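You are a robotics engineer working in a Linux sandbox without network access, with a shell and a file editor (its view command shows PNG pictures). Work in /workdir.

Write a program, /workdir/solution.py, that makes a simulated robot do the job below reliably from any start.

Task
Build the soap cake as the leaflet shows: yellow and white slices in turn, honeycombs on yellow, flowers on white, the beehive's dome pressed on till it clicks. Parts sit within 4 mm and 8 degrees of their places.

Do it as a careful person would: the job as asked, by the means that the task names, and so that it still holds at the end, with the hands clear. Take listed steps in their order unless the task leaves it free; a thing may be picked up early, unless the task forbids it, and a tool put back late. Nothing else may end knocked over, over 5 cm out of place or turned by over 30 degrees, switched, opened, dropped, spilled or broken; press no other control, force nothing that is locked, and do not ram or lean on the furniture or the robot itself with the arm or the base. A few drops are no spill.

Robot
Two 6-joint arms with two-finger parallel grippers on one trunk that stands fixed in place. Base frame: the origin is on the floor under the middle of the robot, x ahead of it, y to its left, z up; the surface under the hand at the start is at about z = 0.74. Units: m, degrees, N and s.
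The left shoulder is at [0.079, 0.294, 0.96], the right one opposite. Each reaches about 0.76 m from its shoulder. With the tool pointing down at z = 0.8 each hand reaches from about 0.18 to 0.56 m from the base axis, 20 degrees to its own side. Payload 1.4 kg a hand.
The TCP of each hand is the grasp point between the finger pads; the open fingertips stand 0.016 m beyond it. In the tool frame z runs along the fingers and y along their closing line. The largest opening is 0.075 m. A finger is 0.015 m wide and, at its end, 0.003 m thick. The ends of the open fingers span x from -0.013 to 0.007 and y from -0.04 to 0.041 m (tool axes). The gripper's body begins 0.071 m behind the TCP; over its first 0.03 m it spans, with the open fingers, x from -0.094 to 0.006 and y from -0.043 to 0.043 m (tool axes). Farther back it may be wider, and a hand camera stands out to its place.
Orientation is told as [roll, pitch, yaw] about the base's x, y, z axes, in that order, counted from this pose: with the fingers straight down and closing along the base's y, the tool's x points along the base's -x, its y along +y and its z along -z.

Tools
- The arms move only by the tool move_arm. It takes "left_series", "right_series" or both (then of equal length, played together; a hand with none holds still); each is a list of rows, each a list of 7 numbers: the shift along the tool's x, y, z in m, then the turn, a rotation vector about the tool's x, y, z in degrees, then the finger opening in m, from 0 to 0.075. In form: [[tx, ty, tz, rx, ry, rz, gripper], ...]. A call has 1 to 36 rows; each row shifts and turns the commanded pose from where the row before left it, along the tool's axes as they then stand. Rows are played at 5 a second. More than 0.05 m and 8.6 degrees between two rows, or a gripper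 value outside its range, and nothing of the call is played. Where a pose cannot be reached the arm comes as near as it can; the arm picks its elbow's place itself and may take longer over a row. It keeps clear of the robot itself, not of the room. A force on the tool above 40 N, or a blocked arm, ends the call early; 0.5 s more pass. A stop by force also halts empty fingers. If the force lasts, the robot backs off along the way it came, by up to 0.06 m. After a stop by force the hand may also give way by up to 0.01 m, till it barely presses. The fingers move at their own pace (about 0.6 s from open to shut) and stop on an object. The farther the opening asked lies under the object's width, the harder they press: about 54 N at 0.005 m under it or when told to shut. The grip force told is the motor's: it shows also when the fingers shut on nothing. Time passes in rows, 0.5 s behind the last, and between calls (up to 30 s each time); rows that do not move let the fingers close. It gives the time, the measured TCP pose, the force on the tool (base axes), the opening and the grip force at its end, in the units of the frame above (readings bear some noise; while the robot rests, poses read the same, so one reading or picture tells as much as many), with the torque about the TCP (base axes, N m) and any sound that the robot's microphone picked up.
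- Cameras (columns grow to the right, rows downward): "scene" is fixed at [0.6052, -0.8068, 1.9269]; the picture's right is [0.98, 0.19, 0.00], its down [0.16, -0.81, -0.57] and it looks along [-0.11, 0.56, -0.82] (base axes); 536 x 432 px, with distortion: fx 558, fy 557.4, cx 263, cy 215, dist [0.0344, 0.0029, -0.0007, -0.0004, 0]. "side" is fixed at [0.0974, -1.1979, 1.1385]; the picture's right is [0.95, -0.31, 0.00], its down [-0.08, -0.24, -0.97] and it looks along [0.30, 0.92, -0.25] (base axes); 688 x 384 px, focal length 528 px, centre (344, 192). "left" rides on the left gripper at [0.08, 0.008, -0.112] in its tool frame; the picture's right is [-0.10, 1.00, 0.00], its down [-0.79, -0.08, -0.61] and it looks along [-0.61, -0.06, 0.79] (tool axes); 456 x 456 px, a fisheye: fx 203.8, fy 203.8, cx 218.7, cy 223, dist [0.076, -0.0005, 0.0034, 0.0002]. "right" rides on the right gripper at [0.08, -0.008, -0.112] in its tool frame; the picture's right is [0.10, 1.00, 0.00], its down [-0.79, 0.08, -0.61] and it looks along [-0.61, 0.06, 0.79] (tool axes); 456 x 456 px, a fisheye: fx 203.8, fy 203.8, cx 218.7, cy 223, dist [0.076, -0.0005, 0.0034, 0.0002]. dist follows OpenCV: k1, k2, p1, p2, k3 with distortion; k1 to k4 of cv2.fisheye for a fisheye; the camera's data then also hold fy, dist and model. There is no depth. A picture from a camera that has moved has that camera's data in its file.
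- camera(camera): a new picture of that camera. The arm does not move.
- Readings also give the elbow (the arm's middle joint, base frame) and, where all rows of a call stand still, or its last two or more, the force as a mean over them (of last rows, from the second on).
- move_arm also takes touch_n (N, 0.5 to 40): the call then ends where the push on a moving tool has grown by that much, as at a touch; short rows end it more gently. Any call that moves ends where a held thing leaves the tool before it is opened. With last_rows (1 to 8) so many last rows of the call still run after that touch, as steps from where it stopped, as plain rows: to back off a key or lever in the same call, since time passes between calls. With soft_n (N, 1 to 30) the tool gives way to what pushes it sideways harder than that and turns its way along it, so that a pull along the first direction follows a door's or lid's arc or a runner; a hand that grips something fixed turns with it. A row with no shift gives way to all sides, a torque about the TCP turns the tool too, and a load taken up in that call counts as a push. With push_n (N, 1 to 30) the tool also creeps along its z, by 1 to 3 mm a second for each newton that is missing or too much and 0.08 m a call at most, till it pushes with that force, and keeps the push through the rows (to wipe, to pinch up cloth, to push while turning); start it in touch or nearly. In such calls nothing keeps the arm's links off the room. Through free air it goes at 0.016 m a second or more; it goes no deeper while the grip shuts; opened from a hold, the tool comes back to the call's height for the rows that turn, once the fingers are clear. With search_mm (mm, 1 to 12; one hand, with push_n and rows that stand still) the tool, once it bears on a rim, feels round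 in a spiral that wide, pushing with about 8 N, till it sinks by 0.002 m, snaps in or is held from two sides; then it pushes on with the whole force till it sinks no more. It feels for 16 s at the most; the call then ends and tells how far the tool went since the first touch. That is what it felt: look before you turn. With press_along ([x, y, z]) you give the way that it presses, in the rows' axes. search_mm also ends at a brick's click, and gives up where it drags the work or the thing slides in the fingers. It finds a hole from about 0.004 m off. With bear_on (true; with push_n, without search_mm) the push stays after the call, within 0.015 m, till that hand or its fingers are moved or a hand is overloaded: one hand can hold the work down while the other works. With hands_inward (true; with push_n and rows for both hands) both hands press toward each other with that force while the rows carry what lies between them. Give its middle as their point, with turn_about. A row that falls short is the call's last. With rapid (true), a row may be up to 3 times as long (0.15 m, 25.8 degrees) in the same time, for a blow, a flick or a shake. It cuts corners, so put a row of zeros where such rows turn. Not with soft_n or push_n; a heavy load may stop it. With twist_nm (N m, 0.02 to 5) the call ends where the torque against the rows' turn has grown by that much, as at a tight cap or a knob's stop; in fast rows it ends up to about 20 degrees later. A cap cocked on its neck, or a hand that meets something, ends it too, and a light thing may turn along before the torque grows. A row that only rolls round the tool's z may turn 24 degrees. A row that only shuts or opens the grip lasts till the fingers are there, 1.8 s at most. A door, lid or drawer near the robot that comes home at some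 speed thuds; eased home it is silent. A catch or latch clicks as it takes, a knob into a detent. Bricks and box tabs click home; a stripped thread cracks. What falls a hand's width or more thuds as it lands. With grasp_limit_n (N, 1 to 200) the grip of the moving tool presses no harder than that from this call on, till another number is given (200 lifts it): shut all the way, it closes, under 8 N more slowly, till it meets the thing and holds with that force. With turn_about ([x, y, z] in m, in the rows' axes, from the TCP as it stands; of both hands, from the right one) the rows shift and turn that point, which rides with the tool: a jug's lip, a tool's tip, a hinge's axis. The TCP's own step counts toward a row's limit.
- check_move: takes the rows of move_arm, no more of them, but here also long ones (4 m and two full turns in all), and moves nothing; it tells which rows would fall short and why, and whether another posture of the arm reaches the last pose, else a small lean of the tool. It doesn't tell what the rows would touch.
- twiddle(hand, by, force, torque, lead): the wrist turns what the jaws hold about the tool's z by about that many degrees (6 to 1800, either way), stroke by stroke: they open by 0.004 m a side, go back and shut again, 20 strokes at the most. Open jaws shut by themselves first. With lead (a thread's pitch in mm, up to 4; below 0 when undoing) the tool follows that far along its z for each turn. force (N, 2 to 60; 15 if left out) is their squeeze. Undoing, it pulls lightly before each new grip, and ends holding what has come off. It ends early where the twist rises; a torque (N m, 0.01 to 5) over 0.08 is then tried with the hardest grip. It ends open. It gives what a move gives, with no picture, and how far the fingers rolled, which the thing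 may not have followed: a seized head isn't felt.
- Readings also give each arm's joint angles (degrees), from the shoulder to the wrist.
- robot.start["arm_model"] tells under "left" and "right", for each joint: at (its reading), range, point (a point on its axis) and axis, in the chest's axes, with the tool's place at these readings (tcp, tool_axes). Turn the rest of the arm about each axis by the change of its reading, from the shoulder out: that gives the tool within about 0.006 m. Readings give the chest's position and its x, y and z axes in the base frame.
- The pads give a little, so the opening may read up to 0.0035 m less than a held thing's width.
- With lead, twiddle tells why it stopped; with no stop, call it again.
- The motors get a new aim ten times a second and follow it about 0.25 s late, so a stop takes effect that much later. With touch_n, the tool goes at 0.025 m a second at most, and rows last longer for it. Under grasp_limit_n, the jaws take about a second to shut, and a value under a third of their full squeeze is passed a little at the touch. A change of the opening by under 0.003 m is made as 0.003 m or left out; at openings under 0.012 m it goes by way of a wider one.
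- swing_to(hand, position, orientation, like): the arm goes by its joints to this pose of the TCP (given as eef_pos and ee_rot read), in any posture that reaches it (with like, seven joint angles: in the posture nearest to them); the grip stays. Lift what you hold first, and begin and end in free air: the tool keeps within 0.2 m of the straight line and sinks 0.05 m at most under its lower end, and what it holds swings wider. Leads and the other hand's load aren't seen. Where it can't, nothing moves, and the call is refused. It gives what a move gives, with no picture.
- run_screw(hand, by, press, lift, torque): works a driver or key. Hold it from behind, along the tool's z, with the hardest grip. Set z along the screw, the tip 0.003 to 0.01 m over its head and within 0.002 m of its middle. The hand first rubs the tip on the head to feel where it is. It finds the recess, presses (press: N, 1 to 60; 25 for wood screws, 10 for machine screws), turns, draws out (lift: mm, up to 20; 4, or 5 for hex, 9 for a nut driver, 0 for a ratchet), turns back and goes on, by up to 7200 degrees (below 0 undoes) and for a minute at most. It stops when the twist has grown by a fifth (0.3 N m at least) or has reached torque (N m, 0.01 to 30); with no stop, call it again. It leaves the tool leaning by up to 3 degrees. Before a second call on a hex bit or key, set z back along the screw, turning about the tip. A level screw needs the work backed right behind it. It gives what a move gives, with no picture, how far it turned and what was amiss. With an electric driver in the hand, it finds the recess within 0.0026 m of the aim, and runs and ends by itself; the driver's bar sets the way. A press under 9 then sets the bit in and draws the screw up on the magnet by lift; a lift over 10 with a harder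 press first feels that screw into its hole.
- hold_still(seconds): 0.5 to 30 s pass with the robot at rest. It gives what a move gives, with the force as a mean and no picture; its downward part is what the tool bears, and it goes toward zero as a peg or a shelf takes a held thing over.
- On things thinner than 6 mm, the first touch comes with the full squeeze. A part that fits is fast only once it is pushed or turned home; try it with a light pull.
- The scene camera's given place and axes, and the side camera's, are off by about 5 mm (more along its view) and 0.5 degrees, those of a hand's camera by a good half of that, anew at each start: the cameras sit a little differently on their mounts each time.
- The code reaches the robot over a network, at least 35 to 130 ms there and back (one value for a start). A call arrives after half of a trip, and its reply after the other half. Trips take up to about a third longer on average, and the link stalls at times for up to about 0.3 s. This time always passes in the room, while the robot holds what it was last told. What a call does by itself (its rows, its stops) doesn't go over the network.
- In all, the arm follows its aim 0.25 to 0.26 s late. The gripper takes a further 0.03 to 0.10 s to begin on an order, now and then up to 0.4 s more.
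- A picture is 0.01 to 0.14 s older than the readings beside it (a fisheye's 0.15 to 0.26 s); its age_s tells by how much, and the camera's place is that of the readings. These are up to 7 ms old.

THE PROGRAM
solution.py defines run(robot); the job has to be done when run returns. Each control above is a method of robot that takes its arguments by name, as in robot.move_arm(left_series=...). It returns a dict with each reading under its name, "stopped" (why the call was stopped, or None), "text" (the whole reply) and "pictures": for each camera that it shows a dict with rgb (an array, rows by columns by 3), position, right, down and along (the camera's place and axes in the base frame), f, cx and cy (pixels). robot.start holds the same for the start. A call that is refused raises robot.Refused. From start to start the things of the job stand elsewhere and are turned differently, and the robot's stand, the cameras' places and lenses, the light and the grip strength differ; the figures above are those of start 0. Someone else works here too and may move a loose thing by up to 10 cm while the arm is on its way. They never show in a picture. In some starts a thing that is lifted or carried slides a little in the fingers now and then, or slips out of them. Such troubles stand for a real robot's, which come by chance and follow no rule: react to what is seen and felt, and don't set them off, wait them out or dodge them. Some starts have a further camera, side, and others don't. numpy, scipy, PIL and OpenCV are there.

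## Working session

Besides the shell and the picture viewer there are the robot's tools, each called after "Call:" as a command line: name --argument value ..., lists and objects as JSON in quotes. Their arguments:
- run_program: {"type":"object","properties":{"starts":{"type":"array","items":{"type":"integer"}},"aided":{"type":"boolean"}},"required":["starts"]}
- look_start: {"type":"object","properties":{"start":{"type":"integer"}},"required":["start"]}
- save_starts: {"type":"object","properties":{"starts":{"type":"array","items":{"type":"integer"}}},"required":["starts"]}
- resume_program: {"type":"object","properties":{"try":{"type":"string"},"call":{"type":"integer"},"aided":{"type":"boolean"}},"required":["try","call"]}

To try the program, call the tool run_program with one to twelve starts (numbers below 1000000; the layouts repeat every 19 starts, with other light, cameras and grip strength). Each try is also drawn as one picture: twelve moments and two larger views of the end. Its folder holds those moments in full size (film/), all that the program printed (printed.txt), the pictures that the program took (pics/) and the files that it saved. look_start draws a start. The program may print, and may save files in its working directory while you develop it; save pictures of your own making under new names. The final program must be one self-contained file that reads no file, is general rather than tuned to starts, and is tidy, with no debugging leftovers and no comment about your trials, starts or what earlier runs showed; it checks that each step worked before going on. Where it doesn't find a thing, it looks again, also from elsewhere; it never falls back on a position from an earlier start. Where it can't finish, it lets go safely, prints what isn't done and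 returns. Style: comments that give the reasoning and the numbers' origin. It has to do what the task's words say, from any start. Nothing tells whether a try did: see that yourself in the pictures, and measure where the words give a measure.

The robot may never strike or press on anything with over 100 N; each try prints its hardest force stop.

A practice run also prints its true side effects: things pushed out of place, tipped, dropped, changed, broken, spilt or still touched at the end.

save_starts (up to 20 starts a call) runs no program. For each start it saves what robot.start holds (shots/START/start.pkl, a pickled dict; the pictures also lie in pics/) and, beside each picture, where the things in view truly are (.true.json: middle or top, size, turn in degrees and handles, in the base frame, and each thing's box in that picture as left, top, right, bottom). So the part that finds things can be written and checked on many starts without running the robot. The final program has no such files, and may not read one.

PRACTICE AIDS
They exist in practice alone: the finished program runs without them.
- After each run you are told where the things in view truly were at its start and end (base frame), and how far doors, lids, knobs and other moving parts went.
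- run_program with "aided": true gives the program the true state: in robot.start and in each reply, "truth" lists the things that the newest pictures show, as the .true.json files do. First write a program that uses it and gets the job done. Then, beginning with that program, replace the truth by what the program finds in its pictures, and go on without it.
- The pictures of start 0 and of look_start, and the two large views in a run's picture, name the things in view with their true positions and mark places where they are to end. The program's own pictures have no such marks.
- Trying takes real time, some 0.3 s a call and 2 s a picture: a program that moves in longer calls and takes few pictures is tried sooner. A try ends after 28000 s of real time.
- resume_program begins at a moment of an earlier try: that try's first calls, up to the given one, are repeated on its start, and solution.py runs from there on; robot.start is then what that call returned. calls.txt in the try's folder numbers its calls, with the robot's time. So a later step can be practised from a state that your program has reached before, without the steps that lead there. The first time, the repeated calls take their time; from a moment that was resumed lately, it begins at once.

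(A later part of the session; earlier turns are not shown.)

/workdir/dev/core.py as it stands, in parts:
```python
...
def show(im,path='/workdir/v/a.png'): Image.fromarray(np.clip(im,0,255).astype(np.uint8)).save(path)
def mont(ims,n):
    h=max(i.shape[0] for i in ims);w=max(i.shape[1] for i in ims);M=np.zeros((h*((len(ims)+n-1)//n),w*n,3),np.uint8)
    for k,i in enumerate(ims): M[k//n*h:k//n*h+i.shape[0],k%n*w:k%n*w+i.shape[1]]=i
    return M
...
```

```bash
cd /workdir && cat src/80_job.py
```

```text
# ---------------------------------------------------------------------------------------------
# The job
# ---------------------------------------------------------------------------------------------

class Builder:
    """Knows the places of the cake, and fills them one carry at a time."""

    def __init__(self, robot):
        self.scene = Scene(robot)
        self.hands = self.scene.hands
        # Besides the foreseen setbacks: a refused call, and a picture that can't be worked out.
        self.troubles = (Setback, robot.Refused, ValueError, cv2.error)
        self.active = self.hands[0]
        self.plate = Seat(PLATE, None, np.eye(4))
        # Heights and radii are the parts' own. Yellow lies on the plate's axes, as in the leaflet.
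        # Slices pass their neighbours and then the ribs; the hive the slices and then its peg.
        slices = [Seat((YELLOW, WHITE)[sector % 2], self.plate,
                       flat_pose([*polar(61 * MM, sector * 45 * DEG), 14 * MM], sector * 45 * DEG),
                       [(40, 1.8), (5, 1.1)]) for sector in range(8)]
        hive = self.hive = Seat(HIVE, self.plate, pose(UP * 14 * MM), [(40, 1.8), (10.3, 1.1)])
        self.seats = slices + [hive] + [
            Seat(kind, hive, pose(UP * height * MM), [(96.6 - height, 0.9)])
            for kind, height in ((BIG_RING, 60), (SMALL_RING, 74), (DOME, 88))] + [
            Seat(COMB if seat.kind is YELLOW else FLOWER, seat, pose(UP * 40.4 * MM), [(14, 0.9)])
            for seat in slices]

    # Moving and looking

    def travel(self, hand, goal):
        """One hand works at a time; the other waits high up on its own side."""
        if self.active is not hand:
            self.park(self.active)
        self.active, hand.goal = hand, goal
        hand.follow(route(self.scene, hand, goal))

    def park(self, hand):
        hand.follow(route(self.scene, hand, hand.parked()))
        hand.restart()

    def look(self, hand):
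        view = hand.photograph()
        self.scene.study(view)
        return view

    def look_at(self, x, y, distance=0.19, hands=None):
        """Looks at a place on the table as steeply as a hand can, from over the tallest part."""
        point, obstacles, choices = np.array([x, y, TABLE]), self.scene.obstacles(), []
        for more, hand, tilt in itertools.product((0, 30, 60), hands or self.hands,
                                                  range(-10, 46, 5)):
            axes = tool_axes(hand.azimuth(point), tilt * DEG)
            tool = pose(point - axes @ [0.03, 0, distance + more * MM], axes)
            tool[2, 3] = max(tool[2, 3], TABLE + 0.14)
            if hand.slack(tool) > 5 * DEG:
                choices.append((abs(tilt - 5) + 12 * (hand is not self.active) + more, hand, tool))
        for _, hand, tool in sorted(choices, key=lambda choice: choice[0]):
            if obstacles.gap_to(gripper(75), tool) > 18 * MM:
                if hand.load is None:
                    hand.opening = OPEN
                self.travel(hand, tool)
                return self.look(hand)

    def hands_in_turn(self):
        return sorted(self.hands, key=lambda hand: hand is not self.active)

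    def knows_plate(self):
        scene = self.scene
        return scene.leaflet and scene.plate.trust > 0 and all(hand.tied for hand in self.hands)

    def find_plate(self):
        """The plate and the leaflet behind it. Both cameras see the plate, which ties the arms."""
        scene = self.scene
        for x, y in itertools.product((0.46, 0.4, 0.52), (0.06, -0.1, 0.22)):
            if scene.plate is None or scene.plate.trust < 0:
                self.look_at(x, y)
        for ahead, aside in itertools.product((0.0, 0.05, -0.05), (0, 0.07, -0.07)):
            for hand in self.hands_in_turn() if scene.plate else []:
                self.look_at(*scene.plate.position[:2] + [ahead, aside + 0.05 * hand.sign],
                             hands=[hand])
            if self.knows_plate():
                self.plate.part = scene.plate
                return
        raise Setback("the plate or the leaflet is not to be seen")

    def confirm_parts(self):
        for thing in list(self.scene.things):
            if thing.trust == 0 and thing.kind in self.scene.lacking():
                self.look_at(*thing.position[:2], 0.15)

    def search_cake(self):
        """A part that fell over the plate may lie on it, on the slices or even on its seat."""
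        scene, plate = self.scene, self.scene.plate.position
        for hand in self.hands_in_turn():
            view = scene.lacking() and self.look_at(*plate[:2], hands=[hand])
            if view:
                found = [entry for height in (14, 54.4)
                         for entry in scene.candidates(view, scene.lacking(), TABLE + height * MM)
                         if length(entry[1][:2, 3] - plate[:2]) < 85 * MM]
                found += [(seat.kind, seat.frame, spread([3, 3, 20], 2))
                          for seat in self.empty_seats()
                          if seat.base.part and seat.kind in scene.lacking()]
                scene.admit(view, found, 0.4)

    def find_parts(self):
        """Looks for what is lacking till it is seen twice: first round where things have fallen or
        were moved from, then over the table in rows, more densely each time."""
        scene = self.scene
        while scene.losses:
            place = scene.losses.pop()[:2]
            for offset in [(0, 0), (0.02, 0.02), *circle(4) * 0.09]:
                if scene.lacking():
                    self.look_at(*place + offset, 0.17)
                if np.any(offset) and length(place - scene.plate.position[:2]) < 0.13:
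                    self.search_cake()
                    break
        for xs, ys in (((0.28, 0.47, 0.66), (0.46, 0.25, 0.0, -0.25, -0.46)),
                       ((0.37, 0.56, 0.74), (-0.55, -0.35, -0.13, 0.13, 0.35, 0.55))):
            self.confirm_parts()
            for row, y in enumerate(ys):
                for x in xs[::-1 if row % 2 else 1]:
                    if scene.lacking():
                        self.look_at(x, scene.middle + y)
        self.search_cake()
        self.confirm_parts()
        scene.losses.clear()

    # Carrying one part

    def fetch(self, thing, hand, hold):
        """Takes a part, unless it proves to lie otherwise than was planned for."""
        depth = thing.kind.shape.height - hold.floor
        hand.opening = spare(hold.width, True)
        planned = thing.frame
        self.travel(hand, raised(planned @ hold.tool, depth + 30 * MM))
        for heights in ((depth + 15 * MM, depth + 4 * MM), (4 * MM, 0)):
            view = self.look(hand)
            if thing.seen is not view:
                self.scene.distrust(thing, 2)
                raise Setback(f"the {thing.kind.name} is not seen where it was")
            if heights[-1]:
                self.scene.ground(view, thing)
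            moved = twist_between(planned, thing.frame)
            if length(moved[3:]) > 6 * MM or length(moved[:3]) > 12 * DEG:
                return
            for height in heights:
                miss = hand.approach(raised(thing.frame @ hold.tool, height), 0.7)
        if length(miss) > 2.5 * MM:
            hand.approach(thing.frame @ hold.tool, 0)
        hand.hold = copy.copy(hold)
        hand.set_fingers(0.0)
        if not max(hold.width - 6.5 * MM, MM) < hand.width < hold.width + 3 * MM:
            thing.loosen(Thing.SHOVE)       # the pads give by up to 3.5 mm, so it isn't held so
            raise Setback(f"the fingers shut to {hand.width / MM:.1f} mm on the {thing.kind.name}")
        # The fingers push it to their middle and square to their faces.
        thing.pass_to(hand, spread([2, 1.5, 3], [0.6, 2, 0.6]))
        hand.load, thing.seated = thing, False
        hand.rise(30 * MM)
        self.check_load(hand)

    def check_load(self, hand):
        """Measures anew how the load sits in the fingers, and where all around it stands."""
        thing, plate = hand.load, self.scene.plate.position
        thing.loosen(spread(0.5, 0.2))
        view = self.look(hand)
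        if not hand.grips():
            raise Setback(f"the {thing.kind.name} has slipped out")
        hand.hold.tool = inverse(thing.local)
        if length(self.scene.plate.position - plate) > 8 * MM:
            raise Setback("the plate has moved")
        return view

    def deliver(self, hand, seat, spin):
        """Where the load is held up, it is tried again a little aside: first along the camera's
        sight, which is judged worst, then across it."""
        thing, top = hand.load, seat.gates[0, 0]
        for aside in np.array([(0, 0), (0, 0), (1.4, 0), (-1.4, 0), (0, 1.2), (0, -1.2)]) * MM:
            def over(height):
                tool = seat.frame @ spin @ inverse(thing.local)
                return shifted(tool, aside @ [np.cross(tool[:3, 1], UP), tool[:3, 1]] + UP * height)

            self.travel(hand, hand.within_reach(over(top + 28 * MM)))
            view = self.check_load(hand)
            if seat.base and not any(other.seen is view for other in self.scene.cake()):
                self.scene.plate.trust = -1
                raise Setback("the plate is not seen where it was")
            hand.approach(over(top + 17 * MM), 0.9)
            down = self.lower(hand, over, seat)
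            if thing.kind is DOME and seat.base:
                down = thing.clicked or down and self.press(hand, over)
            if down or not seat.base and hand.miss(over(0))[2] > -MAT - 4 * MM:
                return self.release(hand, seat)     # a mat that wasn't noticed will do, too
            if not seat.base:
                break
        raise Jam(f"the {thing.kind.name} did not go down")

    def lower(self, hand, over, seat):
        """Takes the load down through the gates; tells whether nothing held it up."""
        ends = [*seat.gates[1:, 0] + 17 * MM, 0.0]
        for (gate, play), end in zip(seat.gates, ends):
            for attempt in range(5):
                if attempt:
                    hand.approach(over(gate + 18 * MM), 0)
                hand.approach(over(gate + 9 * MM), 0.6)
                self.check_load(hand)
                if length(hand.approach(over(gate + 3 * MM), 0.5)[:2]) < play * (1 + attempt / 4):
                    break
            start = max(gate - 5 * MM, end)
            for height in np.linspace(start, end, int(np.ceil((start - end) / (14 * MM))) + 1):
                if not hand.sink(over(height)):
                    return False
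        return True

    def press(self, hand, over):
        """The task gives up to about 25 N for such a fit; the robot stops by itself at 40 N."""
        for force in range(8, 36, 3):
            if not hand.load.clicked and hand.push < 35:
                hand.push_down(force)
        hand.approach(over(0), 0)
        return hand.load.clicked

    def release(self, hand, seat=None):
        """A part that went down all the way is on its seat, unless the pictures show otherwise."""
        with contextlib.suppress(Setback):      # it is down, so it needs the fingers no more
            self.check_load(hand)
        thing, hand.load = hand.load, None
        thing.pass_to(None, spread(2, [1, 1, 2]))
        if seat and seat.base and seat.misfit(thing) < 1.5:
            seat.take(thing)
        elif seat and lean_of(seat.tipped) > 0:
            thing.local = flat_pose([*thing.position[:2], TABLE], yaw_of(thing.frame))
            thing.loosen(Thing.SHOVE)
        hand.set_fingers(spare(hand.hold.width, False))
        hand.rise(thing.kind.shape.height - hand.hold.floor + 25 * MM)
        self.look(hand)
        hand.restart()

    def set_down(self, hand):
        """Puts the load on a free place of the table. If the fingers or the camera would get there
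        first, it is tipped so that they rise, and let go with its edge 1.5 mm over the table."""
        thing, spots = hand.load, free_spots(self.scene, hand.load.kind)
        for lean in np.array([0, 8, 16, 24]) * DEG:
            lift = (lean > 0) * 1.5 * MM + thing.kind.outer * np.sin(lean)
            for spot in spots:
                spot.tipped = pose(UP * lift, turn(thing.local[1, :3] * lean))
            plan = Plan(self.scene, thing, spots)
            if plan.cost < np.inf:
                return self.deliver(hand, plan.seat, plan.spin)
        raise Setback(f"there is no place to put the {thing.kind.name} down")

    # Keeping track of the whole

    def is_filled(self, seat):
        """Gives up a part that has left its seat, and takes one that is found there. The hive's
        round parts and a slice under its topping have no way to leave."""
        part, base = seat.part, seat.base.part
        if part:
            fast = not part.kind.period or not part.play.any()
            if not (base and part in self.scene.things and (fast or seat.misfit(part) < 1)):
                seat.part, part.seated = None, False
        for thing in self.scene.of_kind(seat.kind):
            if base and not seat.part and not thing.holder and (
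                    thing.clicked if thing.kind is DOME else seat.misfit(thing) < 0.75):
                seat.take(thing)
        return seat.part is not None

    def empty_seats(self):
        return [seat for seat in self.seats if not self.is_filled(seat)]

    def hemmed_in(self):
        """A loose part behind the plate that a hand can take now, but not over the whole cake."""
        plate = self.scene.plate
        cake = Blocks.around([prism(circle(12) * radius, 0, top) * MM
                              for radius, top in ((92, 72), (32, 126))]).placed(plate.frame)
        for thing in self.scene.things:
            x, y, z = thing.position - plate.position
            if thing.kind in PARTS and not thing.seated and x > 0 and abs(y) < 0.25:
                spots = free_spots(self.scene, thing.kind)
                if (Plan(self.scene, thing, spots, [cake]).cost
                        > Plan(self.scene, thing, spots).cost + Plan.CARRY):
                    return thing

    def advance(self, seats):
        """One carry toward filling one of these seats."""
        kind, held = seats[0].kind, self.active.load
        if held and held.kind is not kind:
            return self.set_down(self.active)
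        loose = [thing for thing in self.scene.of_kind(kind) if not thing.seated]
        if not loose:
            return self.find_parts()
        self.shift([held] if held else loose, seats)

    def shift(self, things, seats):
        """Makes the first carry of the cheapest plan, planned anew for the hold as it came."""
        plan = min((Plan(self.scene, thing, seats) for thing in things), key=lambda plan: plan.cost)
        thing = plan.thing
        if plan.cost < np.inf and not thing.holder:
            self.fetch(thing, plan.hand, plan.hold)
            if not thing.holder:
                return
            plan = Plan(self.scene, thing, seats)
        if plan.cost < np.inf:
            return self.deliver(plan.hand, plan.seat, plan.spin)
        if not thing.holder:        # a closer look may show that it is in reach after all
            nearest = min(self.hands, key=lambda hand: length(hand.base[:3, 3] - thing.position))
            view = self.look_at(*thing.position[:2], 0.12, [nearest])
            if view and thing.seen is view:
                self.scene.ground(view, thing)
        raise Jam(f"no hold takes the {thing.kind.name} to its place")

    def recover(self, setback):
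        """Gets the hand clear, and rid of a load that can't go on as it is."""
        print(setback)
        scene, hand = self.scene, self.active
        scene.mishaps.append((hand, hand.goal))
        if hand.load and hand.load.clicked:     # lifting it would pull the whole hive out
            self.release(hand)
        if hand.load and not hand.grips():
            scene.things.remove(hand.load)
            scene.losses.append(hand.load.position)
            hand.load = None
        if hand.load is None and hand.opening == 0:
            hand.set_fingers(spare(hand.hold.width, True))
        hand.rise(30 * MM)
        if hand.load and (isinstance(setback, Jam) or not self.knows_plate()):
            self.set_down(hand)

    def step(self):
        """Does the next thing that is needed; tells when the cake is found to be complete."""
        held = self.active.load
        if not held and not (self.plate.part and self.knows_plate()):
            self.find_plate()
            self.find_parts()
        if not held and self.scene.losses:      # what has gone may now lie in the way
            self.find_parts()
        empty = self.empty_seats()
        thing = None if held or self.hive.part else self.hemmed_in()
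        if thing:
            self.shift([thing], free_spots(self.scene, thing.kind))
            return False
        if empty:
            kind = min((seat.kind for seat in empty), key=PARTS.index)
            self.advance([seat for seat in empty if seat.kind is kind])
            return False
        for hand in self.hands_in_turn():
            self.look_at(*self.scene.plate.position[:2], hands=[hand])
        return not self.empty_seats()

    def build(self):
        """Steps on till the cake is complete, or 16 steps in a row have brought it no further."""
        for hand in self.hands:
            hand.restart()
            with contextlib.suppress(Setback):      # any place high up will do to begin with
                hand.follow(hand.swing(hand.tool, hand.parked()))
        setback, fewest, idle = None, len(self.seats), 0
        while idle < 16:
            try:
                if setback:
                    self.recover(setback)
                setback = None
                if self.step():
                    break
            except self.troubles as error:
                setback = error
            empty = len(self.empty_seats())
            fewest, idle = min(fewest, empty), 0 if empty < fewest else idle + 1

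    def finish(self):
        """Leaves the hands empty and clear, and tells what isn't done."""
        for _ in range(4):
            with contextlib.suppress(*self.troubles):
                if self.active.load or self.active.opening == 0:
                    self.recover(Jam("the job is given up"))
                self.park(self.active)
                break
        missing = [seat.kind.name for seat in self.empty_seats()]
        print("not in place: " + ", ".join(missing) if missing else "the cake is complete")


def run(robot):
    builder = Builder(robot)
    try:
        builder.build()
    finally:
        builder.finish()
```

```bash
cd /workdir && cat src/50_hand.py src/70_plan.py src/25_holds.py
```

```text
# ---------------------------------------------------------------------------------------------
# Moving one hand. All poses here are true ones; the linkage turns them into commands.
# ---------------------------------------------------------------------------------------------

class Setback(Exception):
    """A step did not work out."""


class Jam(Setback):
    """The load can't get to its seat as it is held."""


def eased(strides):
    """Shares of a way that is so many full strides long, with two shorter ones at each end."""
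    count = int(strides) + 3 if strides > 1 else 1 + int(3 * strides)
    steps = np.minimum(np.minimum(np.arange(count), np.arange(count)[::-1]) + 1, 3)
    return np.cumsum(steps) / steps.sum()


def straight(start, end, pace=30 * MM):
    """Poses along a straight line, at most `pace` and 7 degrees apart."""
    twist = twist_between(start, end)
    strides = max(length(twist[3:]) / pace, length(twist[:3]) / (7 * DEG))
    return [nudged(start, twist * share) for share in eased(strides)]


def within_limits(tool, base, fold, wrist):
    """The pose, drawn toward the arm's base till the elbow is folded that much, and tilted away
    from it till the fourth joint is that far from its stop, which a high hand comes up against."""
    inward = unit((base - tool)[:3, 3] * [1, 1, 0])
    for _ in range(300):
        angles = backward(inverse(base) @ tool)
        if angles[2] < JOINT_LOW[2] + max(fold, DEG):
            tool = shifted(tool, inward * MM)
        elif angles[3] > JOINT_HIGH[3] - wrist:
            tool = nudged(tool, np.r_[np.cross(UP, inward) * 0.3 * DEG, 0, 0, 0])
        else:
            break
    return tool


class Hand(Linkage):
    """One arm with its gripper, its camera and what it holds."""
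    # N m per radian: the joints' lag behind their command against the force read, when pressing.
    STIFFNESS = np.array([300, 330, 250, 20, 14, 8])

    def __init__(self, belief, robot, side):
        super().__init__(belief, robot.start, side)
        self.robot, self.sign = robot, 1 if side == "left" else -1
        self.opening, self.load, self.hold = OPEN, None, None
        self.command, self.lead = None, np.zeros(3)
        self.goal = self.tool                   # where it was last sent
        self.tied = False                       # has its camera seen the plate yet?
        self.grey = np.zeros(2, np.float32)     # the tint that its camera gives to the table
        self.take_reply(robot.start)

    def take_reply(self, reply):
        rotation = Rotation.from_euler("xyz", reply[self.side + "_ee_rot"], degrees=True)
        self.take_reading(pose(reply[self.side + "_eef_pos"], rotation.as_matrix() @ DOWN))
        self.width, self.reply = reply[self.side + "_width"], reply
        self.push = reply[self.side + "_ft_force"][2]
        self.listen(reply)

    def listen(self, reply):
        """The dome is heard to snap on, and to pop when it comes off again."""
        sounds = str(reply.get("heard"))
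        if self.load and self.load.kind is DOME:
            snaps = "snap" in sounds or "click" in sounds
            self.load.clicked = (self.load.clicked or snaps) and "pop" not in sounds

    def restart(self):
        """Rows count from the last command, which isn't told and drifts from the sum of the rows
        by some mm. A swing on the spot sets it."""
        self.command, self.lead = self.told, np.zeros(3)
        rotation = Rotation.from_matrix(self.command[:3, :3] @ DOWN)
        with contextlib.suppress(self.robot.Refused):
            self.take_reply(self.robot.swing_to(
                hand=self.side, position=self.command[:3, 3].tolist(),
                orientation=rotation.as_euler("xyz", degrees=True).tolist(),
                like=self.reply[self.side + "_joint angles"]))

    def play(self, commands, rest=2, **options):
        """One row for each command. The joints need two more rows to come to rest."""
        rows = []
        for goal in commands:
            last, goal = self.command, within_limits(goal, self.told_base, 7 * DEG, DEG)
            twist = twist_between(last, goal)
            count = int(max(length(twist[3:]) / (49 * MM), length(twist[:3]) / (8.5 * DEG))) + 1
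            for part in range(count):
                command = nudged(last, twist * (part + 1) / count)
                step = twist_between(np.eye(4), inverse(self.command) @ command)
                rows.append([*step[3:].tolist(), *(step[:3] / DEG).tolist(), self.opening])
                self.command = command
        rows += [[0, 0, 0, 0, 0, 0, self.opening]] * rest
        for first in range(0, len(rows), 36):
            self.take_reply(self.robot.move_arm(**{self.side + "_series": rows[first:first + 36]},
                                                **options))
            troubles = [self.reply[key] for key in self.reply
                        if key == "stopped" or "out of reach" in key]
            if any(troubles):
                self.restart()
                raise Setback(f"the {self.side} arm stopped: " + ", ".join(filter(None, troubles)))

    def follow(self, way):
        self.lead = np.zeros(3)
        self.play([self.told_for(tool) for tool in way])

    def miss(self, target):
        """The shift that is missing to a tool pose, at the foot of the load or at the fingers."""
        point = PINCH if self.load is None else self.load.local[:3, 3]
        return carry(target, point) - carry(self.tool, point)

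    def approach(self, target, learn, pace=15 * MM):
        """Friction keeps the joints some mm behind their command, and by much the same as long as
        the hand keeps going down. So the command leads; a share of each miss is added to that."""
        self.play(straight(self.command, shifted(self.told_for(target), self.lead), pace))
        miss = self.miss(target)
        if length(miss) > 35 * MM:      # more than twice what friction and weight make
            self.restart()
            raise Setback(f"the {self.side} hand is far from where it was sent")
        self.lead = np.clip(self.lead + np.clip(miss, -6 * MM, 6 * MM) * learn, -14 * MM, 14 * MM)
        return miss

    def sink(self, target):
        """Friction leaves the hand high now and then, so it is asked deeper until it is down or
        meets something: in free air the upward force reads 3 N at most. Tells if it is down."""
        miss = self.approach(target, 0.3, 8 * MM)
        for _ in range(5):
            if miss[2] > -2 * MM or self.push > 7:
                break
            self.lead[2] += 0.4 * max(miss[2], -6 * MM)
            miss = self.approach(target, 0, 8 * MM)
        return miss[2] > -3.5 * MM

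    def push_down(self, force):
        """Each joint is asked beyond its reading by its share of a force straight down at the load.
        A command that only lay deeper would bend the soft wrist and push sideways, too."""
        tool, points, axes = forward(self.angles)
        torques = -force * joint_twists(points, axes, carry(tool, self.load.local[:3, 3]))[5]
        command = self.told_base @ forward(self.angles + torques / self.STIFFNESS)[0]
        self.play(straight(self.command, command, 4 * MM), rest=3)

    def rise(self, height):
        goal = self.within_reach(raised(self.tool, height))
        self.play(straight(self.command, self.told_for(goal)))

    def set_fingers(self, opening):
        self.opening = opening
        self.play([], rest=4)

    def grips(self):
        return self.width > 1.5 * MM

    def swing(self, start, end):
        """Poses from start to end by the joints, which is always in reach, on an even slope."""
        first, last = (backward(inverse(self.base) @ tool) for tool in (start, end))
        twists = [twist_between(*(forward(first + (last - first) * (share + ahead))[0]
                                  for ahead in (0, 0.1))) for share in (0, 0.45, 0.9)]
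        strides = 10 * max(max(length(twist[3:]) / (42 * MM), length(twist[:3]) / (7.5 * DEG))
                           for twist in twists)
        way = []
        for share in eased(strides):
            tool = self.base @ forward(first + (last - first) * share)[0]
            level = raised(tool, start[2, 3] + (end - start)[2, 3] * share - tool[2, 3])
            way.append(self.within_reach(level))
        return way

    def within_reach(self, tool):
        return within_limits(tool, self.base, 16 * DEG + self.figures[2], 4 * DEG - self.figures[3])

    def azimuth(self, point):
        return np.arctan2(*(point - self.base[:3, 3])[1::-1])

    def drawn_in(self, azimuth):
        """A pose high over the near part of the table."""
        return self.base @ pose([*polar(0.27, azimuth), 0.02], tool_axes(azimuth, 0))

    def parked(self):
        return self.drawn_in(self.sign * 20 * DEG)

    def photograph(self):
        reply = self.robot.camera(camera=self.side)
        picture = reply["pictures"][self.side]
        self.listen(reply)
        self.take_reading(self.told_camera(picture) @ inverse(self.told_mount))
        return View(picture, self)


# ---------------------------------------------------------------------------------------------
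# Planning: which hand takes a part how, where it is put down in between, and on which way
# ---------------------------------------------------------------------------------------------

class Seat:
    """A place for a part: a pose on another seat's part, or with no base on the table. On the way
    down the part passes gates: at each height (mm) it must be within that play (mm) of its line."""

    def __init__(self, kind, base, local, gates=((0, 5),)):
        self.kind, self.base, self.local, self.part = kind, base, local, None
        self.gates, self.tipped = np.array(gates) * MM, np.eye(4)

    @property
    def frame(self):
        return self.local if self.base is None else self.base.part.frame @ self.local

    def spins(self):
        """Turns about its axis after which the part sits just as well."""
        step = 30 * DEG if self.base is None else self.kind.period or 15 * DEG
        return [flat_pose((0, 0, 0), yaw) @ self.tipped for yaw in np.arange(0, 6.28, step)]

    def misfit(self, thing):
        """How far off a thing is, as a share of the 4 mm and 8 degrees that the task allows."""
        off = inverse(self.frame) @ thing.frame
        yaw = wrapped(yaw_of(off), self.kind.period) if self.kind.period else 0.0
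        return max(length(off[:3, 3]) / (4 * MM), np.hypot(yaw, lean_of(off)) / (8 * DEG))

    def take(self, thing):
        """A seated part stands flat on its base; on a peg it has 0.4 mm of play, between the
        plate's ribs 1 mm. Later a touch can still shove a bare slice, or turn a part on its peg."""
        base, self.part, thing.seated = self.base.part, thing, True
        rates = thing.rates() - lever(thing.position - base.position) @ base.rates()
        spin = yaw_of(inverse(self.frame) @ thing.frame)
        gaps = twist_between(thing.frame, self.frame @ flat_pose((0, 0, 0), spin))
        on_peg = self.kind not in (YELLOW, WHITE)
        play = (0.4 if on_peg else 1.5) * MM
        thing.play, base.play = spread([0, 0, 4], 0) if on_peg else Thing.SHOVE / 9, spread(0, 0)
        thing.belief.insist(rates, gaps, [0.5 * DEG, 0.5 * DEG, 9, play, play, 0.3 * MM])


def free_spots(scene, kind, count=8):
    """Bare places on the table that both hands reach with ease."""
    grid = np.mgrid[0.24:0.5:0.02, -0.3:0.3:0.02, TABLE:1].reshape(3, -1).T
    reach = np.max([length((grid - hand.base[:3, 3])[:, :2]) for hand in scene.hands], 0)
    solids, spots = Blocks.joined(scene.solids(None)), []
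    for spot in grid[np.argsort(reach - 0.5 * grid[:, 0])]:
        if (len(spots) < count and all(length(spot - other) > 0.039 for other in spots)
                and length(scene.mats - spot).min(initial=1) > kind.outer + 15 * MM
                and solids.clearance(spot[None] + 0.012 * UP, 0.1) > kind.outer + 22 * MM):
            spots.append(spot)
    return [Seat(kind, None, flat_pose(spot)) for spot in spots]


def clears_stand(hand, body, tool):
    """The robot keeps clear of itself by its readings, so these must be clear, too."""
    return (STAND.clearance(tool[None, :3, 3], 0.3) > 0.29
            or min(STAND.gap_to(body, tool), STAND.gap_to(body, hand.told_for(tool))) > 4 * MM)


def spare(width, at_pick):
    """Opening that leaves room for errors: 6 mm a side to take a part, 4 mm to leave it."""
    return min(max(width + (12 if at_pick else 8) * MM, 18 * MM), OPEN)


class Plan:
    """The cheapest way of a thing to one of the seats, in up to three carries. A carry needs one
    hold that works at both its ends. Collisions are slow to test, so only the best way is tested,
    till one is found that stands. Gives its cost, and hand, hold and end of its first carry."""
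    CARRY = 4.0     # cost of a carry; 35 degrees of tilt cost 1, as does a joint 16 from its stop

    def __init__(self, scene, thing, seats, to_come=()):
        self.obstacles, self.thing = Blocks.joined([scene.obstacles(thing), *to_come]), thing
        self.mishaps, self.gate = scene.mishaps, seats[0].gates[0, 0] if seats else 0.0
        self.ends = [(seat, spin) for seat in seats + free_spots(scene, thing.kind)
                     for spin in seat.spins()]
        self.frames = np.array([thing.frame] + [seat.frame @ spin for seat, spin in self.ends])
        self.final = np.array([False] + [seat in seats for seat, _ in self.ends])
        self.options = list(itertools.product(scene.hands, HOLDS[thing.kind]))
        # One row for each place, the thing's own first; one column for each hand and hold.
        self.costs = np.hstack([self.posture_costs(hand, HOLDS[thing.kind])
                                for hand in scene.hands])
        if thing.holder:
            self.options.append((thing.holder, thing.holder.hold))
            self.costs = np.hstack([self.costs,
                                    self.posture_costs(thing.holder, [thing.holder.hold])])
            self.costs[0, :-1], self.costs[0, -1] = np.inf, 0
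        tested = {(0, len(self.options) - 1)} if thing.holder else set()
        while True:
            self.cost, way = self.cheapest()
            untested = [step for step in way if step not in tested]
            if not untested:
                break
            tested.add(untested[0])
            self.costs[untested[0]] += self.crowding(*untested[0])
        if way:
            self.hand, self.hold = self.options[way[0][1]]
            self.seat, self.spin = self.ends[way[1][0] - 1]

    def posture_costs(self, hand, holds):
        tools = self.frames[:, None] @ np.array([hold.tool for hold in holds])
        slack = hand.slack(tools) / DEG
        tilt = (np.pi - lean_of(tools)) / DEG
        # A tilted hand's camera sees flatly, and so judges badly how far out a peg is.
        costs = ((tilt / 35) ** 2 + self.final[:, None] * (tilt / 26) ** 4
                 + np.maximum(28 - slack, 0) / 12 + [hold.cost for hold in holds])
        # After a failure, the next try is made another way if there is one nearly as good.
        for failed in (tool for other, tool in self.mishaps if other is hand):
            turned = length(length(tools[..., :3, :3] - failed[:3, :3])) / np.sqrt(2)
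            apart = length(tools[..., :2, 3] - failed[:2, 3])
            costs += 2.5 * np.exp(-(turned / (25 * DEG)) ** 2 - (apart / (25 * MM)) ** 2)
        over_gate = pose(UP * (self.gate + 9 * MM)) @ tools[self.final]
        slack[self.final] = np.minimum(slack[self.final], hand.slack(over_gate) / DEG)
        return np.where(slack > 1, costs, np.inf)

    def cheapest(self):
        """The cost, and (place, option) for both ends of each carry."""
        to_go = np.where(self.final, 0, np.inf)
        for _ in range(3):
            onward = self.costs[1:] + to_go[1:, None]
            totals = self.costs + onward.min(0) + self.CARRY
            to_go = np.where(self.final, 0, totals.min(1))
        way, place = [], 0
        while to_go[0] < np.inf and not self.final[place]:
            option = totals[place].argmin()
            way.append((place, option))
            place = onward[:, option].argmin() + 1
            way.append((place, option))
        return to_go[0], way

    def crowding(self, place, option):
        """No hold that touches anything; a cost for one that comes within 8 mm of a neighbour, or
        from which the camera doesn't see the part on the way down."""
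        (hand, hold), frame, kind = self.options[option], self.frames[place], self.thing.kind
        body = gripper(round(spare(hold.width, not self.final[place]) / MM))
        tool = frame @ hold.tool
        way_down = (raised(tool, height) for height in np.arange(0, 0.13, 0.03))
        if (self.obstacles.gap_to(body, tool) < 1.5 * MM
                or not all(clears_stand(hand, body, above) for above in way_down)):
            return np.inf
        cost = max(8 - self.obstacles.gap_to(body, raised(tool, 5 * MM)) / MM, 0) ** 2 / 8
        rim = carry(frame, np.c_[kind.rim, np.full(len(kind.rim), kind.top / 2)])
        for height in [] if self.final[place] else [4 * MM, 30 * MM]:
            eye = raised(tool @ hand.mount, kind.shape.height - hold.floor + height)[:3, 3]
            cost += 6 * self.obstacles.hide(eye, rim, 2 * MM).any(1).mean() ** 2
        return cost


def route(scene, hand, goal):
    """Poses that take a hand straight up, across at the lowest free height, and straight down."""
    obstacles, start = scene.obstacles(hand.load), hand.tool
    body = gripper(round(max(hand.width, hand.opening) / MM))

    def clear(tool, room):
        load = hand.load
        return (obstacles.gap_to(body, tool) > room and clears_stand(hand, body, tool)
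                and (not load or obstacles.gap_to(load.kind.shape, tool @ load.local) > room))

    def free(way, room):
        return all(clear(tool, room) for one, other in zip(way, way[1:])
                   for tool in straight(one, other, 40 * MM))

    inner = [hand.drawn_in(hand.azimuth(tool[:3, 3])) for tool in (start, goal)]
    for room, stops in itertools.product((14 * MM, 5 * MM), ([], inner[:1], inner[1:], inner)):
        for height in np.arange(min(start[2, 3], goal[2, 3]), 1.0, 15 * MM):
            tops = [hand.within_reach(raised(tool, max(height - tool[2, 3], 0)))
                    for tool in (start, *stops, goal)]
            across = [tool for ends in zip(tops, tops[1:]) for tool in hand.swing(*ends)]
            if free(tops[:1] + across, room):
                return straight(start, tops[0]) + across + straight(tops[-1], goal)
    raise Setback("there is no free way")


# ---------------------------------------------------------------------------------------------
# Ways to hold the parts
# ---------------------------------------------------------------------------------------------

PINCH = np.array([0.5, 0, 10]) * MM     # where the axis of a held part crosses the pads


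class Hold:
    """One way to hold a part: the tool's pose in the part's frame. The fingers close on a `width`
    about `middle` and reach down to `floor` (all mm). `cost` ranks it among the others."""

    def __init__(self, heading, tilt, width, floor, middle, cost):
        axes = tool_axes(heading * DEG, tilt * DEG)
        tip = np.array([[x, 0, FINGER[0][0] + 0.5] for x in (FINGER[0][1], FINGER_FRONT)]) * MM
        height = floor * MM - ((tip - PINCH) @ axes[2]).min()
        self.tool = pose([*middle * MM, height] - axes @ PINCH, axes)
        self.width, self.floor, self.cost = width * MM, floor * MM, cost
        self.camera_height = carry(self.tool, [(x * MM, 0, z * MM) for x, z in CAMERA])[:, 2].min()


def holds(headings, width, floor, middle=0.0, cost=0.0):
    """Holds at all tilts at which the hand's camera would clear a mat. Parts lie up to 0.71 m from
    an arm's base; that takes a tilt of 54 degrees, a higher hold and at worst one that is short."""
    ways = [(tilt, 0, 0) for tilt in (*range(-32, 49, 8), 52, 56, 60)]
    ways += [(54, 2.5, 0), (54, 2.5, 4)]
    choices = [Hold(heading, tilt, width, floor + rise, [middle, 0] - polar(short, heading * DEG),
                    cost + rise + 1.5 * short)
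               for heading in headings for tilt, rise, short in ways if short < width / 4]
    return [hold for hold in choices if hold.camera_height > MAT + MM]


# Honeycombs are best held by their flats, flowers by two pairs of petals, and slices by their two
# ends or, as that works from every side, by the peg. The fingertips stay 3 mm over what is below.
ANY_HEADING = range(0, 360, 15)
SLICE_HOLDS = (holds((90, 270), 55, 24, middle=-3.5) + holds((90, 270), 55, 31, -3.5, cost=0.3)
               + holds(ANY_HEADING, 6.1, 43, cost=1.0))
HOLDS = {YELLOW: SLICE_HOLDS, WHITE: SLICE_HOLDS,
         HIVE: holds(ANY_HEADING, 54, 44) + holds(ANY_HEADING, 5.8, 68, cost=0.5),
         BIG_RING: holds(ANY_HEADING, 48, 3), SMALL_RING: holds(ANY_HEADING, 38, 3),
         DOME: holds(ANY_HEADING, 27, 4),
         COMB: (holds(range(0, 360, 60), 29.6, 3) + holds(range(30, 360, 60), 34, 3, cost=4.5)
                + holds(range(15, 360, 30), 33, 3, cost=6)),
         FLOWER: (holds(np.arange(22.5, 360, 45), 30.5, 3) + holds(range(0, 360, 45), 32, 3, cost=2)
                  + holds(np.arange(11.25, 360, 22.5), 32, 3, cost=5))}
```

```bash
cd /workdir && cat dev/core.py dev/l1.py dev/tr.sh dev/ed.py; ls runs | tail -20; ls runs/019_start57; for r in runs/019_*; do echo "== $r"; cut -c1-150 $r/printed.txt | head -20; done
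```

```text
import glob,pickle,json,sys,time
for f in sorted(glob.glob('/workdir/src/*.py')): exec(compile(open(f).read(),f,'exec'))
from PIL import Image
G=dict(sx0=-30.9,sx1=23.9)
SHAPES=dict(plate=PLATE.shape,slice=SLICE,comb=COMB.shape,flower=FLOWER.shape,big=BIG_RING.shape,small=SMALL_RING.shape,hive=HIVE.shape,dome=DOME.shape,leaflet=LEAFLET.shape)
np.set_printoptions(precision=2,suppress=True,linewidth=170)
def show(im,path='/workdir/v/a.png'): Image.fromarray(np.clip(im,0,255).astype(np.uint8)).save(path)
def mont(ims,n):
    h=max(i.shape[0] for i in ims);w=max(i.shape[1] for i in ims);M=np.zeros((h*((len(ims)+n-1)//n),w*n,3),np.uint8)
    for k,i in enumerate(ims): M[k//n*h:k//n*h+i.shape[0],k%n*w:k%n*w+i.shape[1]]=i
    return M
def camframe(p):
    u,_,v=np.linalg.svd(np.array([p['right'],p['down'],p['along']],float).T);return pose(p['position'],u@v)
def overlay(view,outlines,centre=None,half=45,k=4,text=''):
    if centre is None: x0,y0,w,h=0,0,456,300
    else: x0,y0,w,h=int(centre[0])-half,int(centre[1])-half,2*half,2*half
    im=cv2.warpAffine(view.rgb,np.array([[k,0,-k*x0],[0,k,-k*y0]],float),(int(w*k),int(h*k)),flags=cv2.INTER_CUBIC)
    for j,o in enumerate(outlines):
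        for u in (o.pixels if hasattr(o,'pixels') else o): 
            q=tuple(np.round((u-[x0,y0])*k).astype(int));col=[(255,0,0),(0,255,255),(0,0,255),(0,255,0),(255,0,255)][j%5]
            cv2.rectangle(im,q,(q[0]+(k>2),q[1]+(k>2)),col,-1)
    cv2.putText(im,text,(2,12),0,.42,(255,255,255));return im
def truth0(n):
    T={}
    for f in sorted(glob.glob(f'/workdir/shots/{n}/pics/*.true.json')):
        for t in json.load(open(f))['things']: T[(t['name'],tuple(t['centre']))]=t
    return list(T.values())
def start0(n): return pickle.load(open(f'/workdir/shots/{n}/start.pkl','rb'))
def load(run): return pickle.load(open(glob.glob(f'/workdir/runs/{run}*/log.pkl')[0],'rb'))
def pics(log): return [(kw['camera'],r['pictures'][kw['camera']]) for n,kw,r in log if n=='camera']
class Fixed:
    def __init__(s,c): s.camera=c;s.grey=np.zeros(2,np.float32)
class Dummy:
    class Refused(Exception): pass
    def __init__(s,start): s.start=start
NAMES={'cake plate':'plate','soap honeycomb':'comb','soap flower':'flower','goat milk soap slice':'white','turmeric soap slice':'yellow'}
def tframe(t):
    k=NAMES[t['name']];y=t['yaw']*DEG;c=np.array(t['centre']);h=t['size'][2]/2
    return flat_pose(c-UP*h+(np.r_[polar(-(G['sx0']+G['sx1'])/2*MM,y),0] if k in('white','yellow') else 0),y)
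def replay(log,scene):
    H={h.side:h for h in scene.hands}
    for n,kw,r in log[1:]:
        if n=='camera':
            h=H[kw['camera']];p=r['pictures'][h.side];h.take_reading(h.told_camera(p)@inverse(h.told_mount));yield View(p,h)
        elif 'left_eef_pos' in r:
            for h in H.values(): h.take_reply(r)
SURVEYS=sorted(d.split('/')[-1] for d in glob.glob('/workdir/runs/0[01][09]_*'))
KN={'cake plate':PLATE,'soap honeycomb':COMB,'soap flower':FLOWER,'goat milk soap slice':WHITE,'turmeric soap slice':YELLOW}
KINDS=[PLATE]+PARTS
def rdir(run): return sorted(glob.glob(f'/workdir/runs/{run}*'))[0]
def views(run): return pickle.load(open(rdir(run)+'/views.pkl','rb'))
@functools.lru_cache(None)
def picfiles(run):
    F=sorted((f for f in glob.glob(rdir(run)+'/pics/*.png') if '/000_' not in f),key=lambda f:int(f.split('/')[-1].split('_')[0]))
    return dict(zip([int(l.split()[0]) for l in open(rdir(run)+'/calls.txt') if 'camera' in l],F))
def rgb(run,n): return np.array(Image.open(picfiles(run)[n]).convert('RGB'))
def told(r,side): return pose(r[side+'_eef_pos'],Rotation.from_euler('xyz',r[side+'_ee_rot'],degrees=True).as_matrix()@DOWN)
def moves(log):
    "n, side, command angles, read angles, kw, reply"
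    S=log[0][2];cmd={};chest=pose(S["chest position"],squared(S["chest axes"]))
    B={s:inverse(chest@pose([*S['arm_model'][s]['point'][0][:2],0])) for s in('left','right')}
    for n,(name,kw,r) in enumerate(log):
        if name=='swing_to': s=kw['hand'];cmd[s]=pose(kw['position'],Rotation.from_euler('xyz',kw['orientation'],degrees=True).as_matrix()@DOWN)
        elif name=='move_arm':
            s='left' if 'left_series' in kw else 'right'
            for row in kw[s+'_series']: cmd[s]=cmd[s]@pose(row[:3],turn(np.array(row[3:6])*DEG))
        else: continue
        yield n,s,backward(B[s]@cmd[s])/DEG,backward(B[s]@told(r,s))/DEG,kw,r
class V0: pass
def shot(run,n,half=None,k=3,marks=True,V=None,centre=(222,205)):
    V=V or views(run);v=V0();v.rgb=rgb(run,n);F=[f for f in V[n]['fits'] if f[5] or f[1]>.5] if n in V and marks else []
    im=overlay(v,[np.vstack([f[0] for f in F if f[4]==t]+[np.zeros((0,2))]) for t in(False,True)],None if half is None else centre,half,k,'%s %d'%(run,n))
    o=np.zeros(2) if half is None else np.array(centre)-half;seen={}
    for f in F:
        p=(f[0].mean(0)-o)*k;c=tuple((p/25).astype(int));seen[c]=seen.get(c,0)+1
        cv2.putText(im,f[6][0][:2]+'%d/%d'%(f[1]*100,f[3])+('' if f[5] else 'n'),(int(p[0])+10,int(p[1])+11*seen[c]),0,.4,(0,0,255) if f[4] else (200,0,0))
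    return im
KBY={k.name:k for k in KINDS+[LEAFLET]}
class FH:
    def __init__(s,c): s.camera=c;s.grey=np.zeros(2,np.float32)
@functools.lru_cache(None)
def cload(run): return load(run)
@functools.lru_cache(None)
def cviews(run): return views(run)
def vw(run,n):
    V=cviews(run)[n];p=dict(cload(run)[n][2]['pictures'][V['side']]);p['rgb']=rgb(run,n);v=View(p,FH(V['cam']));v.info=V;v.n=n;v.run=run
    v.width=[r for _,_,r in cload(run)[:n+1] if V['side']+'_width' in r][-1][V['side']+'_width'];return v
def screens_of(v,but=None):
    return Blocks.joined([KBY[t[0]].shape.blocks.placed(t[1]) for t in v.info['things'] if t is not but]+[gripper(round(v.width/MM),False).blocks.placed(v.info['tool'])])
def believed(run,n,half=80,k=3,centre=(222,205),kinds=None):
    v=vw(run,n);O=[]
    for t in v.info['things']:
        if t[0]=='leaflet' or kinds and t[0] not in kinds or length(t[1][:3,3]-v.eye)>.35: continue
        try: O.append(Outline(v,KBY[t[0]].shape,t[1],screens_of(v,t)).pixels)
        except Exception: pass
    return overlay(v,[np.vstack(O)[::1]],centre,half,k,'%s %d'%(run,n))
def restore(run,n):
    "Builder with the things as believed after picture n"
    b=Builder(Dummy(cload(run)[0][2]));V=cviews(run)[n]
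    for t in V['things']:
        th=Thing(b.scene.belief,KBY[t[0]],t[1].copy(),spread(1,1));th.play=spread(1,1);th.trust=t[2];b.scene.things.append(th)
    b.plate.part=b.scene.plate=b.scene.of_kind(PLATE)[0];b.scene.plate.seated=True;b.scene.leaflet=b.scene.of_kind(LEAFLET)[0];b.scene.middle=b.scene.plate.position[1]
    for s in b.seats:
        if s.base.part:
            c=[t for t in b.scene.of_kind(s.kind) if s.misfit(t)<1];s.part=c[0] if c else None
            if c: c[0].seated=True
    return b
class Stop(BaseException): pass
class Replay:
    class Refused(Exception): pass
    def __init__(s,run,upto=None): s.run=run;s.log=cload(run);s.start=s.log[0][2];s.n=0;s.upto=upto or len(s.log)-1
    def __getattr__(s,name):
        def f(**kw):
            if s.n>=s.upto or s.log[s.n+1][0]!=name: raise Stop(s.n,name)
            s.n+=1;r=dict(s.log[s.n][2])
            if name=='camera': r['pictures']={k:{**p,'rgb':rgb(s.run,s.n)} for k,p in r['pictures'].items()}
            return r
        return f
def rerun(run,upto=None):
    b=Builder(Replay(run,upto))
    try: b.build()
    except Stop as e: print('stopped at',e.args)
    return b
from core import *
CASES=[('019_start57',(.583,-.192),1041),('018_start40',(.594,-.258),600),('018_start54',(.523,-.448),500)]
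def near_views(run,xy,upto,far=.27):
    V=cviews(run);out=[]
    for n in sorted(V):
        c=V[n]['cam'];d=np.r_[xy,.75]-c[:3,3]
        if n<=upto and length(d)<far and unit(d)[2]<-.62 and unit(d)@c[:3,2]>.55 and (unit(d)@c[:3,1])<.05: out.append(n)
    return out
if __name__=='__main__':
    ims=[]
    for run,xy,upto in CASES:
        N=near_views(run,xy,upto);print(run,N)
        for n in N[:8]:
            v=vw(run,n);ims.append(shot(run,n,30,3,centre=v.project(np.r_[xy,.753])))
    show(mont(ims,6))
#!/bin/bash
grep -v "  z \|held\|fingers\|ground\|sunk\|press\|END\|take\|unsettle" /workdir/runs/$1/trace.txt | cut -c1-${2:-110}
def ed(name,*pairs):
    import glob
    f=glob.glob('/workdir/src/%s*'%name)[0] if name[0].isdigit() else '/workdir/dev/'+name
    s=open(f).read()
    for a,b in zip(pairs[::2],pairs[1::2]):
        if isinstance(a,tuple):
            i=s.index(a[0]);j=s.index(a[1],i+1) if a[1] else len(s);assert s.count(a[0])==1,a;s=s[:i]+b+s[j:]
        else:
            assert s.count(a)==1,(s.count(a),a);s=s.replace(a,b)
    open(f,'w').write(s)
016_start32
016_start34
016_start37
017_start0
018_start39
018_start40
018_start41
018_start46
018_start49
018_start50
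018_start54
018_start55
019_start57
019_start58
019_start61
019_start62
019_start63
019_start66
019_start67
019_start75
calls.txt
film
film.png
log.pkl
pics
printed.txt
solution.py
trace.txt
views.pkl
== runs/019_start57
the left arm stopped: stopped in row 6 (left hand): the held thing left the tool; the commanded pose is now the measured one
the cake is complete
real 2470 cpu 285 calls 1271 seated 20
== runs/019_start58
the flower did not go down
the cake is complete
real 1881 cpu 202 calls 797 seated 20
== runs/019_start61
the hive base is not seen where it was
the hive base did not go down
the hive base is not seen where it was
the hive base is not seen where it was
no hold takes the flower to its place
the flower is not seen where it was
the cake is complete
real 2331 cpu 269 calls 1048 seated 20
== runs/019_start62
the fingers shut to 0.0 mm on the dome
the dome is not seen where it was
the cake is complete
real 1852 cpu 186 calls 907 seated 20
== runs/019_start63
the cake is complete
real 1570 cpu 167 calls 761 seated 20
== runs/019_start66
the honeycomb is not seen where it was
no hold takes the honeycomb to its place
the flower is not seen where it was
the cake is complete
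real 1576 cpu 163 calls 789 seated 20
== runs/019_start67
the right arm stopped: stopped in row 31 (right hand): the held thing left the tool; the commanded pose is now the measured one
the cake is complete
real 1716 cpu 184 calls 825 seated 20
== runs/019_start75
the yellow slice is not seen where it was
no hold takes the dome to its place
no hold takes the flower to its place
the cake is complete
real 1648 cpu 189 calls 786 seated 20
```

```bash
cd /workdir && ls runs/019_start57/film; python -c "
from PIL import Image
print(Image.open('runs/019_start57/film.png').size)
import glob
for f in sorted(glob.glob('runs/019_start57/film/*'))[-4:]: print(f,Image.open(f).size)
"
```

```text
00_0s.png
01_64s.png
02_119s.png
03_200s.png
04_319s.png
05_498s.png
06_765s.png
07_941s.png
08_1160s.png
09_1428s.png
10_1760s.png
11_2148s.png
(1280, 1000)
runs/019_start57/film/08_1160s.png (640, 400)
runs/019_start57/film/09_1428s.png (640, 400)
runs/019_start57/film/10_1760s.png (640, 400)
runs/019_start57/film/11_2148s.png (640, 400)
```

View /workdir/runs/019_start61/film.png

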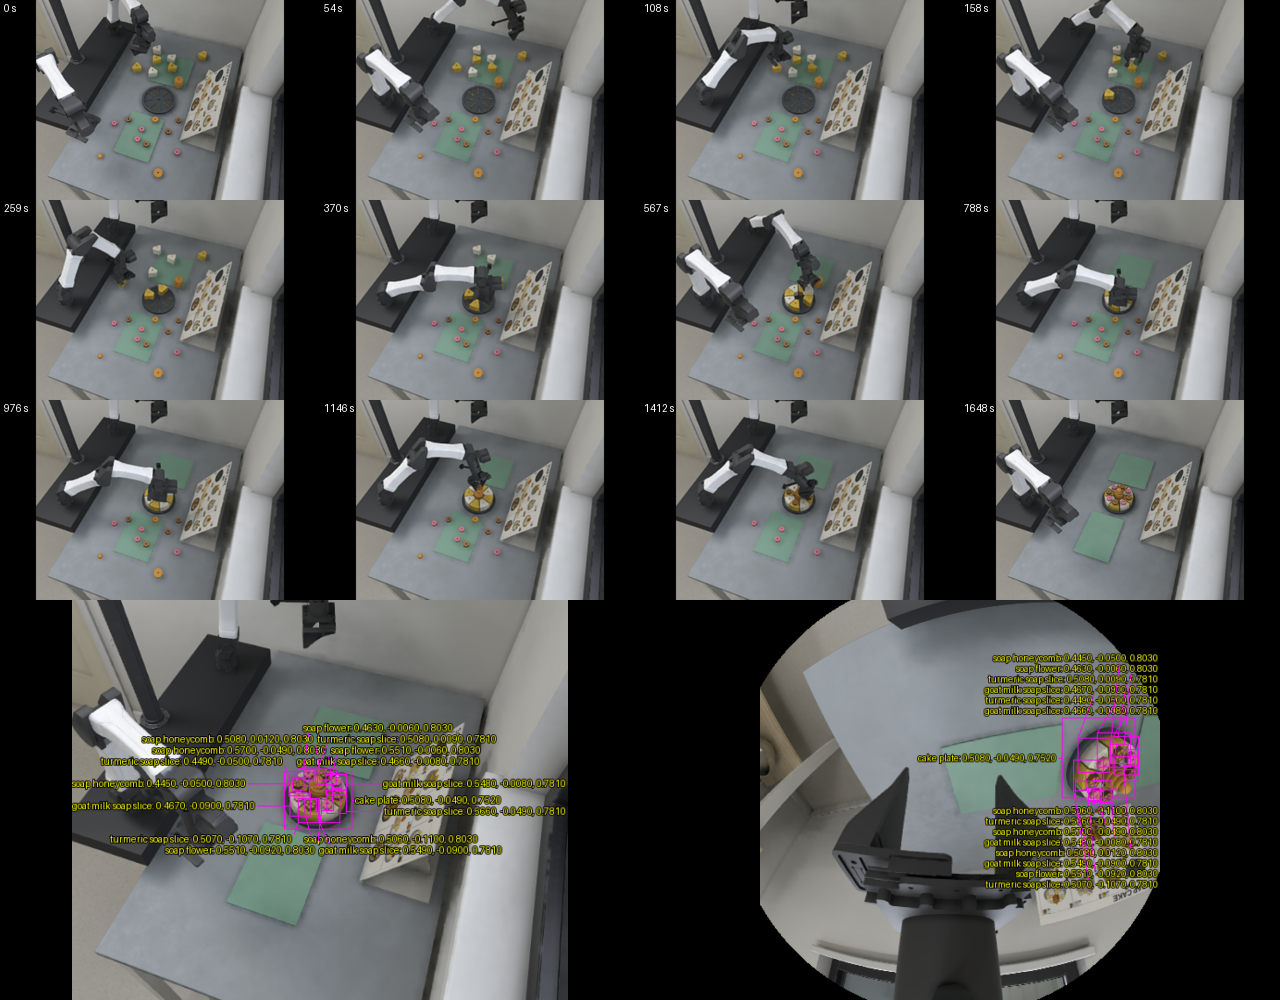

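```bash
cd /workdir/dev && cat > e1.py <<'E'
from core import *
import sys
ims=[]
for d in sorted(sum((glob.glob('/workdir/runs/%s_*'%r) for r in sys.argv[1:]),[])):
    run=d.split('/')[-1]
    F=sorted((f for f in glob.glob(d+'/pics/*.png') if '/000_' not in f),key=lambda f:int(f.split('/')[-1].split('_')[0]))
    im=np.array(Image.open(F[-1]).convert('RGB'))
    c=cv2.resize(im[60:260,122:322],None,fx=1.6,fy=1.6,interpolation=cv2.INTER_CUBIC)
    cv2.putText(c,run,(2,12),0,.45,(255,255,255));ims.append(c)
show(mont(ims,4))
E
python e1.py 018 019; for r in ../runs/01[89]_*; do echo -n "$r "; grep -c -i "snap" $r/trace.txt; done
```

```text
../runs/018_start39 0
../runs/018_start40 1
../runs/018_start41 1
../runs/018_start46 1
../runs/018_start49 1
../runs/018_start50 1
../runs/018_start54 1
../runs/018_start55 1
../runs/019_start57 1
../runs/019_start58 1
../runs/019_start61 1
../runs/019_start62 1
../runs/019_start63 1
../runs/019_start66 1
../runs/019_start67 1
../runs/019_start75 1
```

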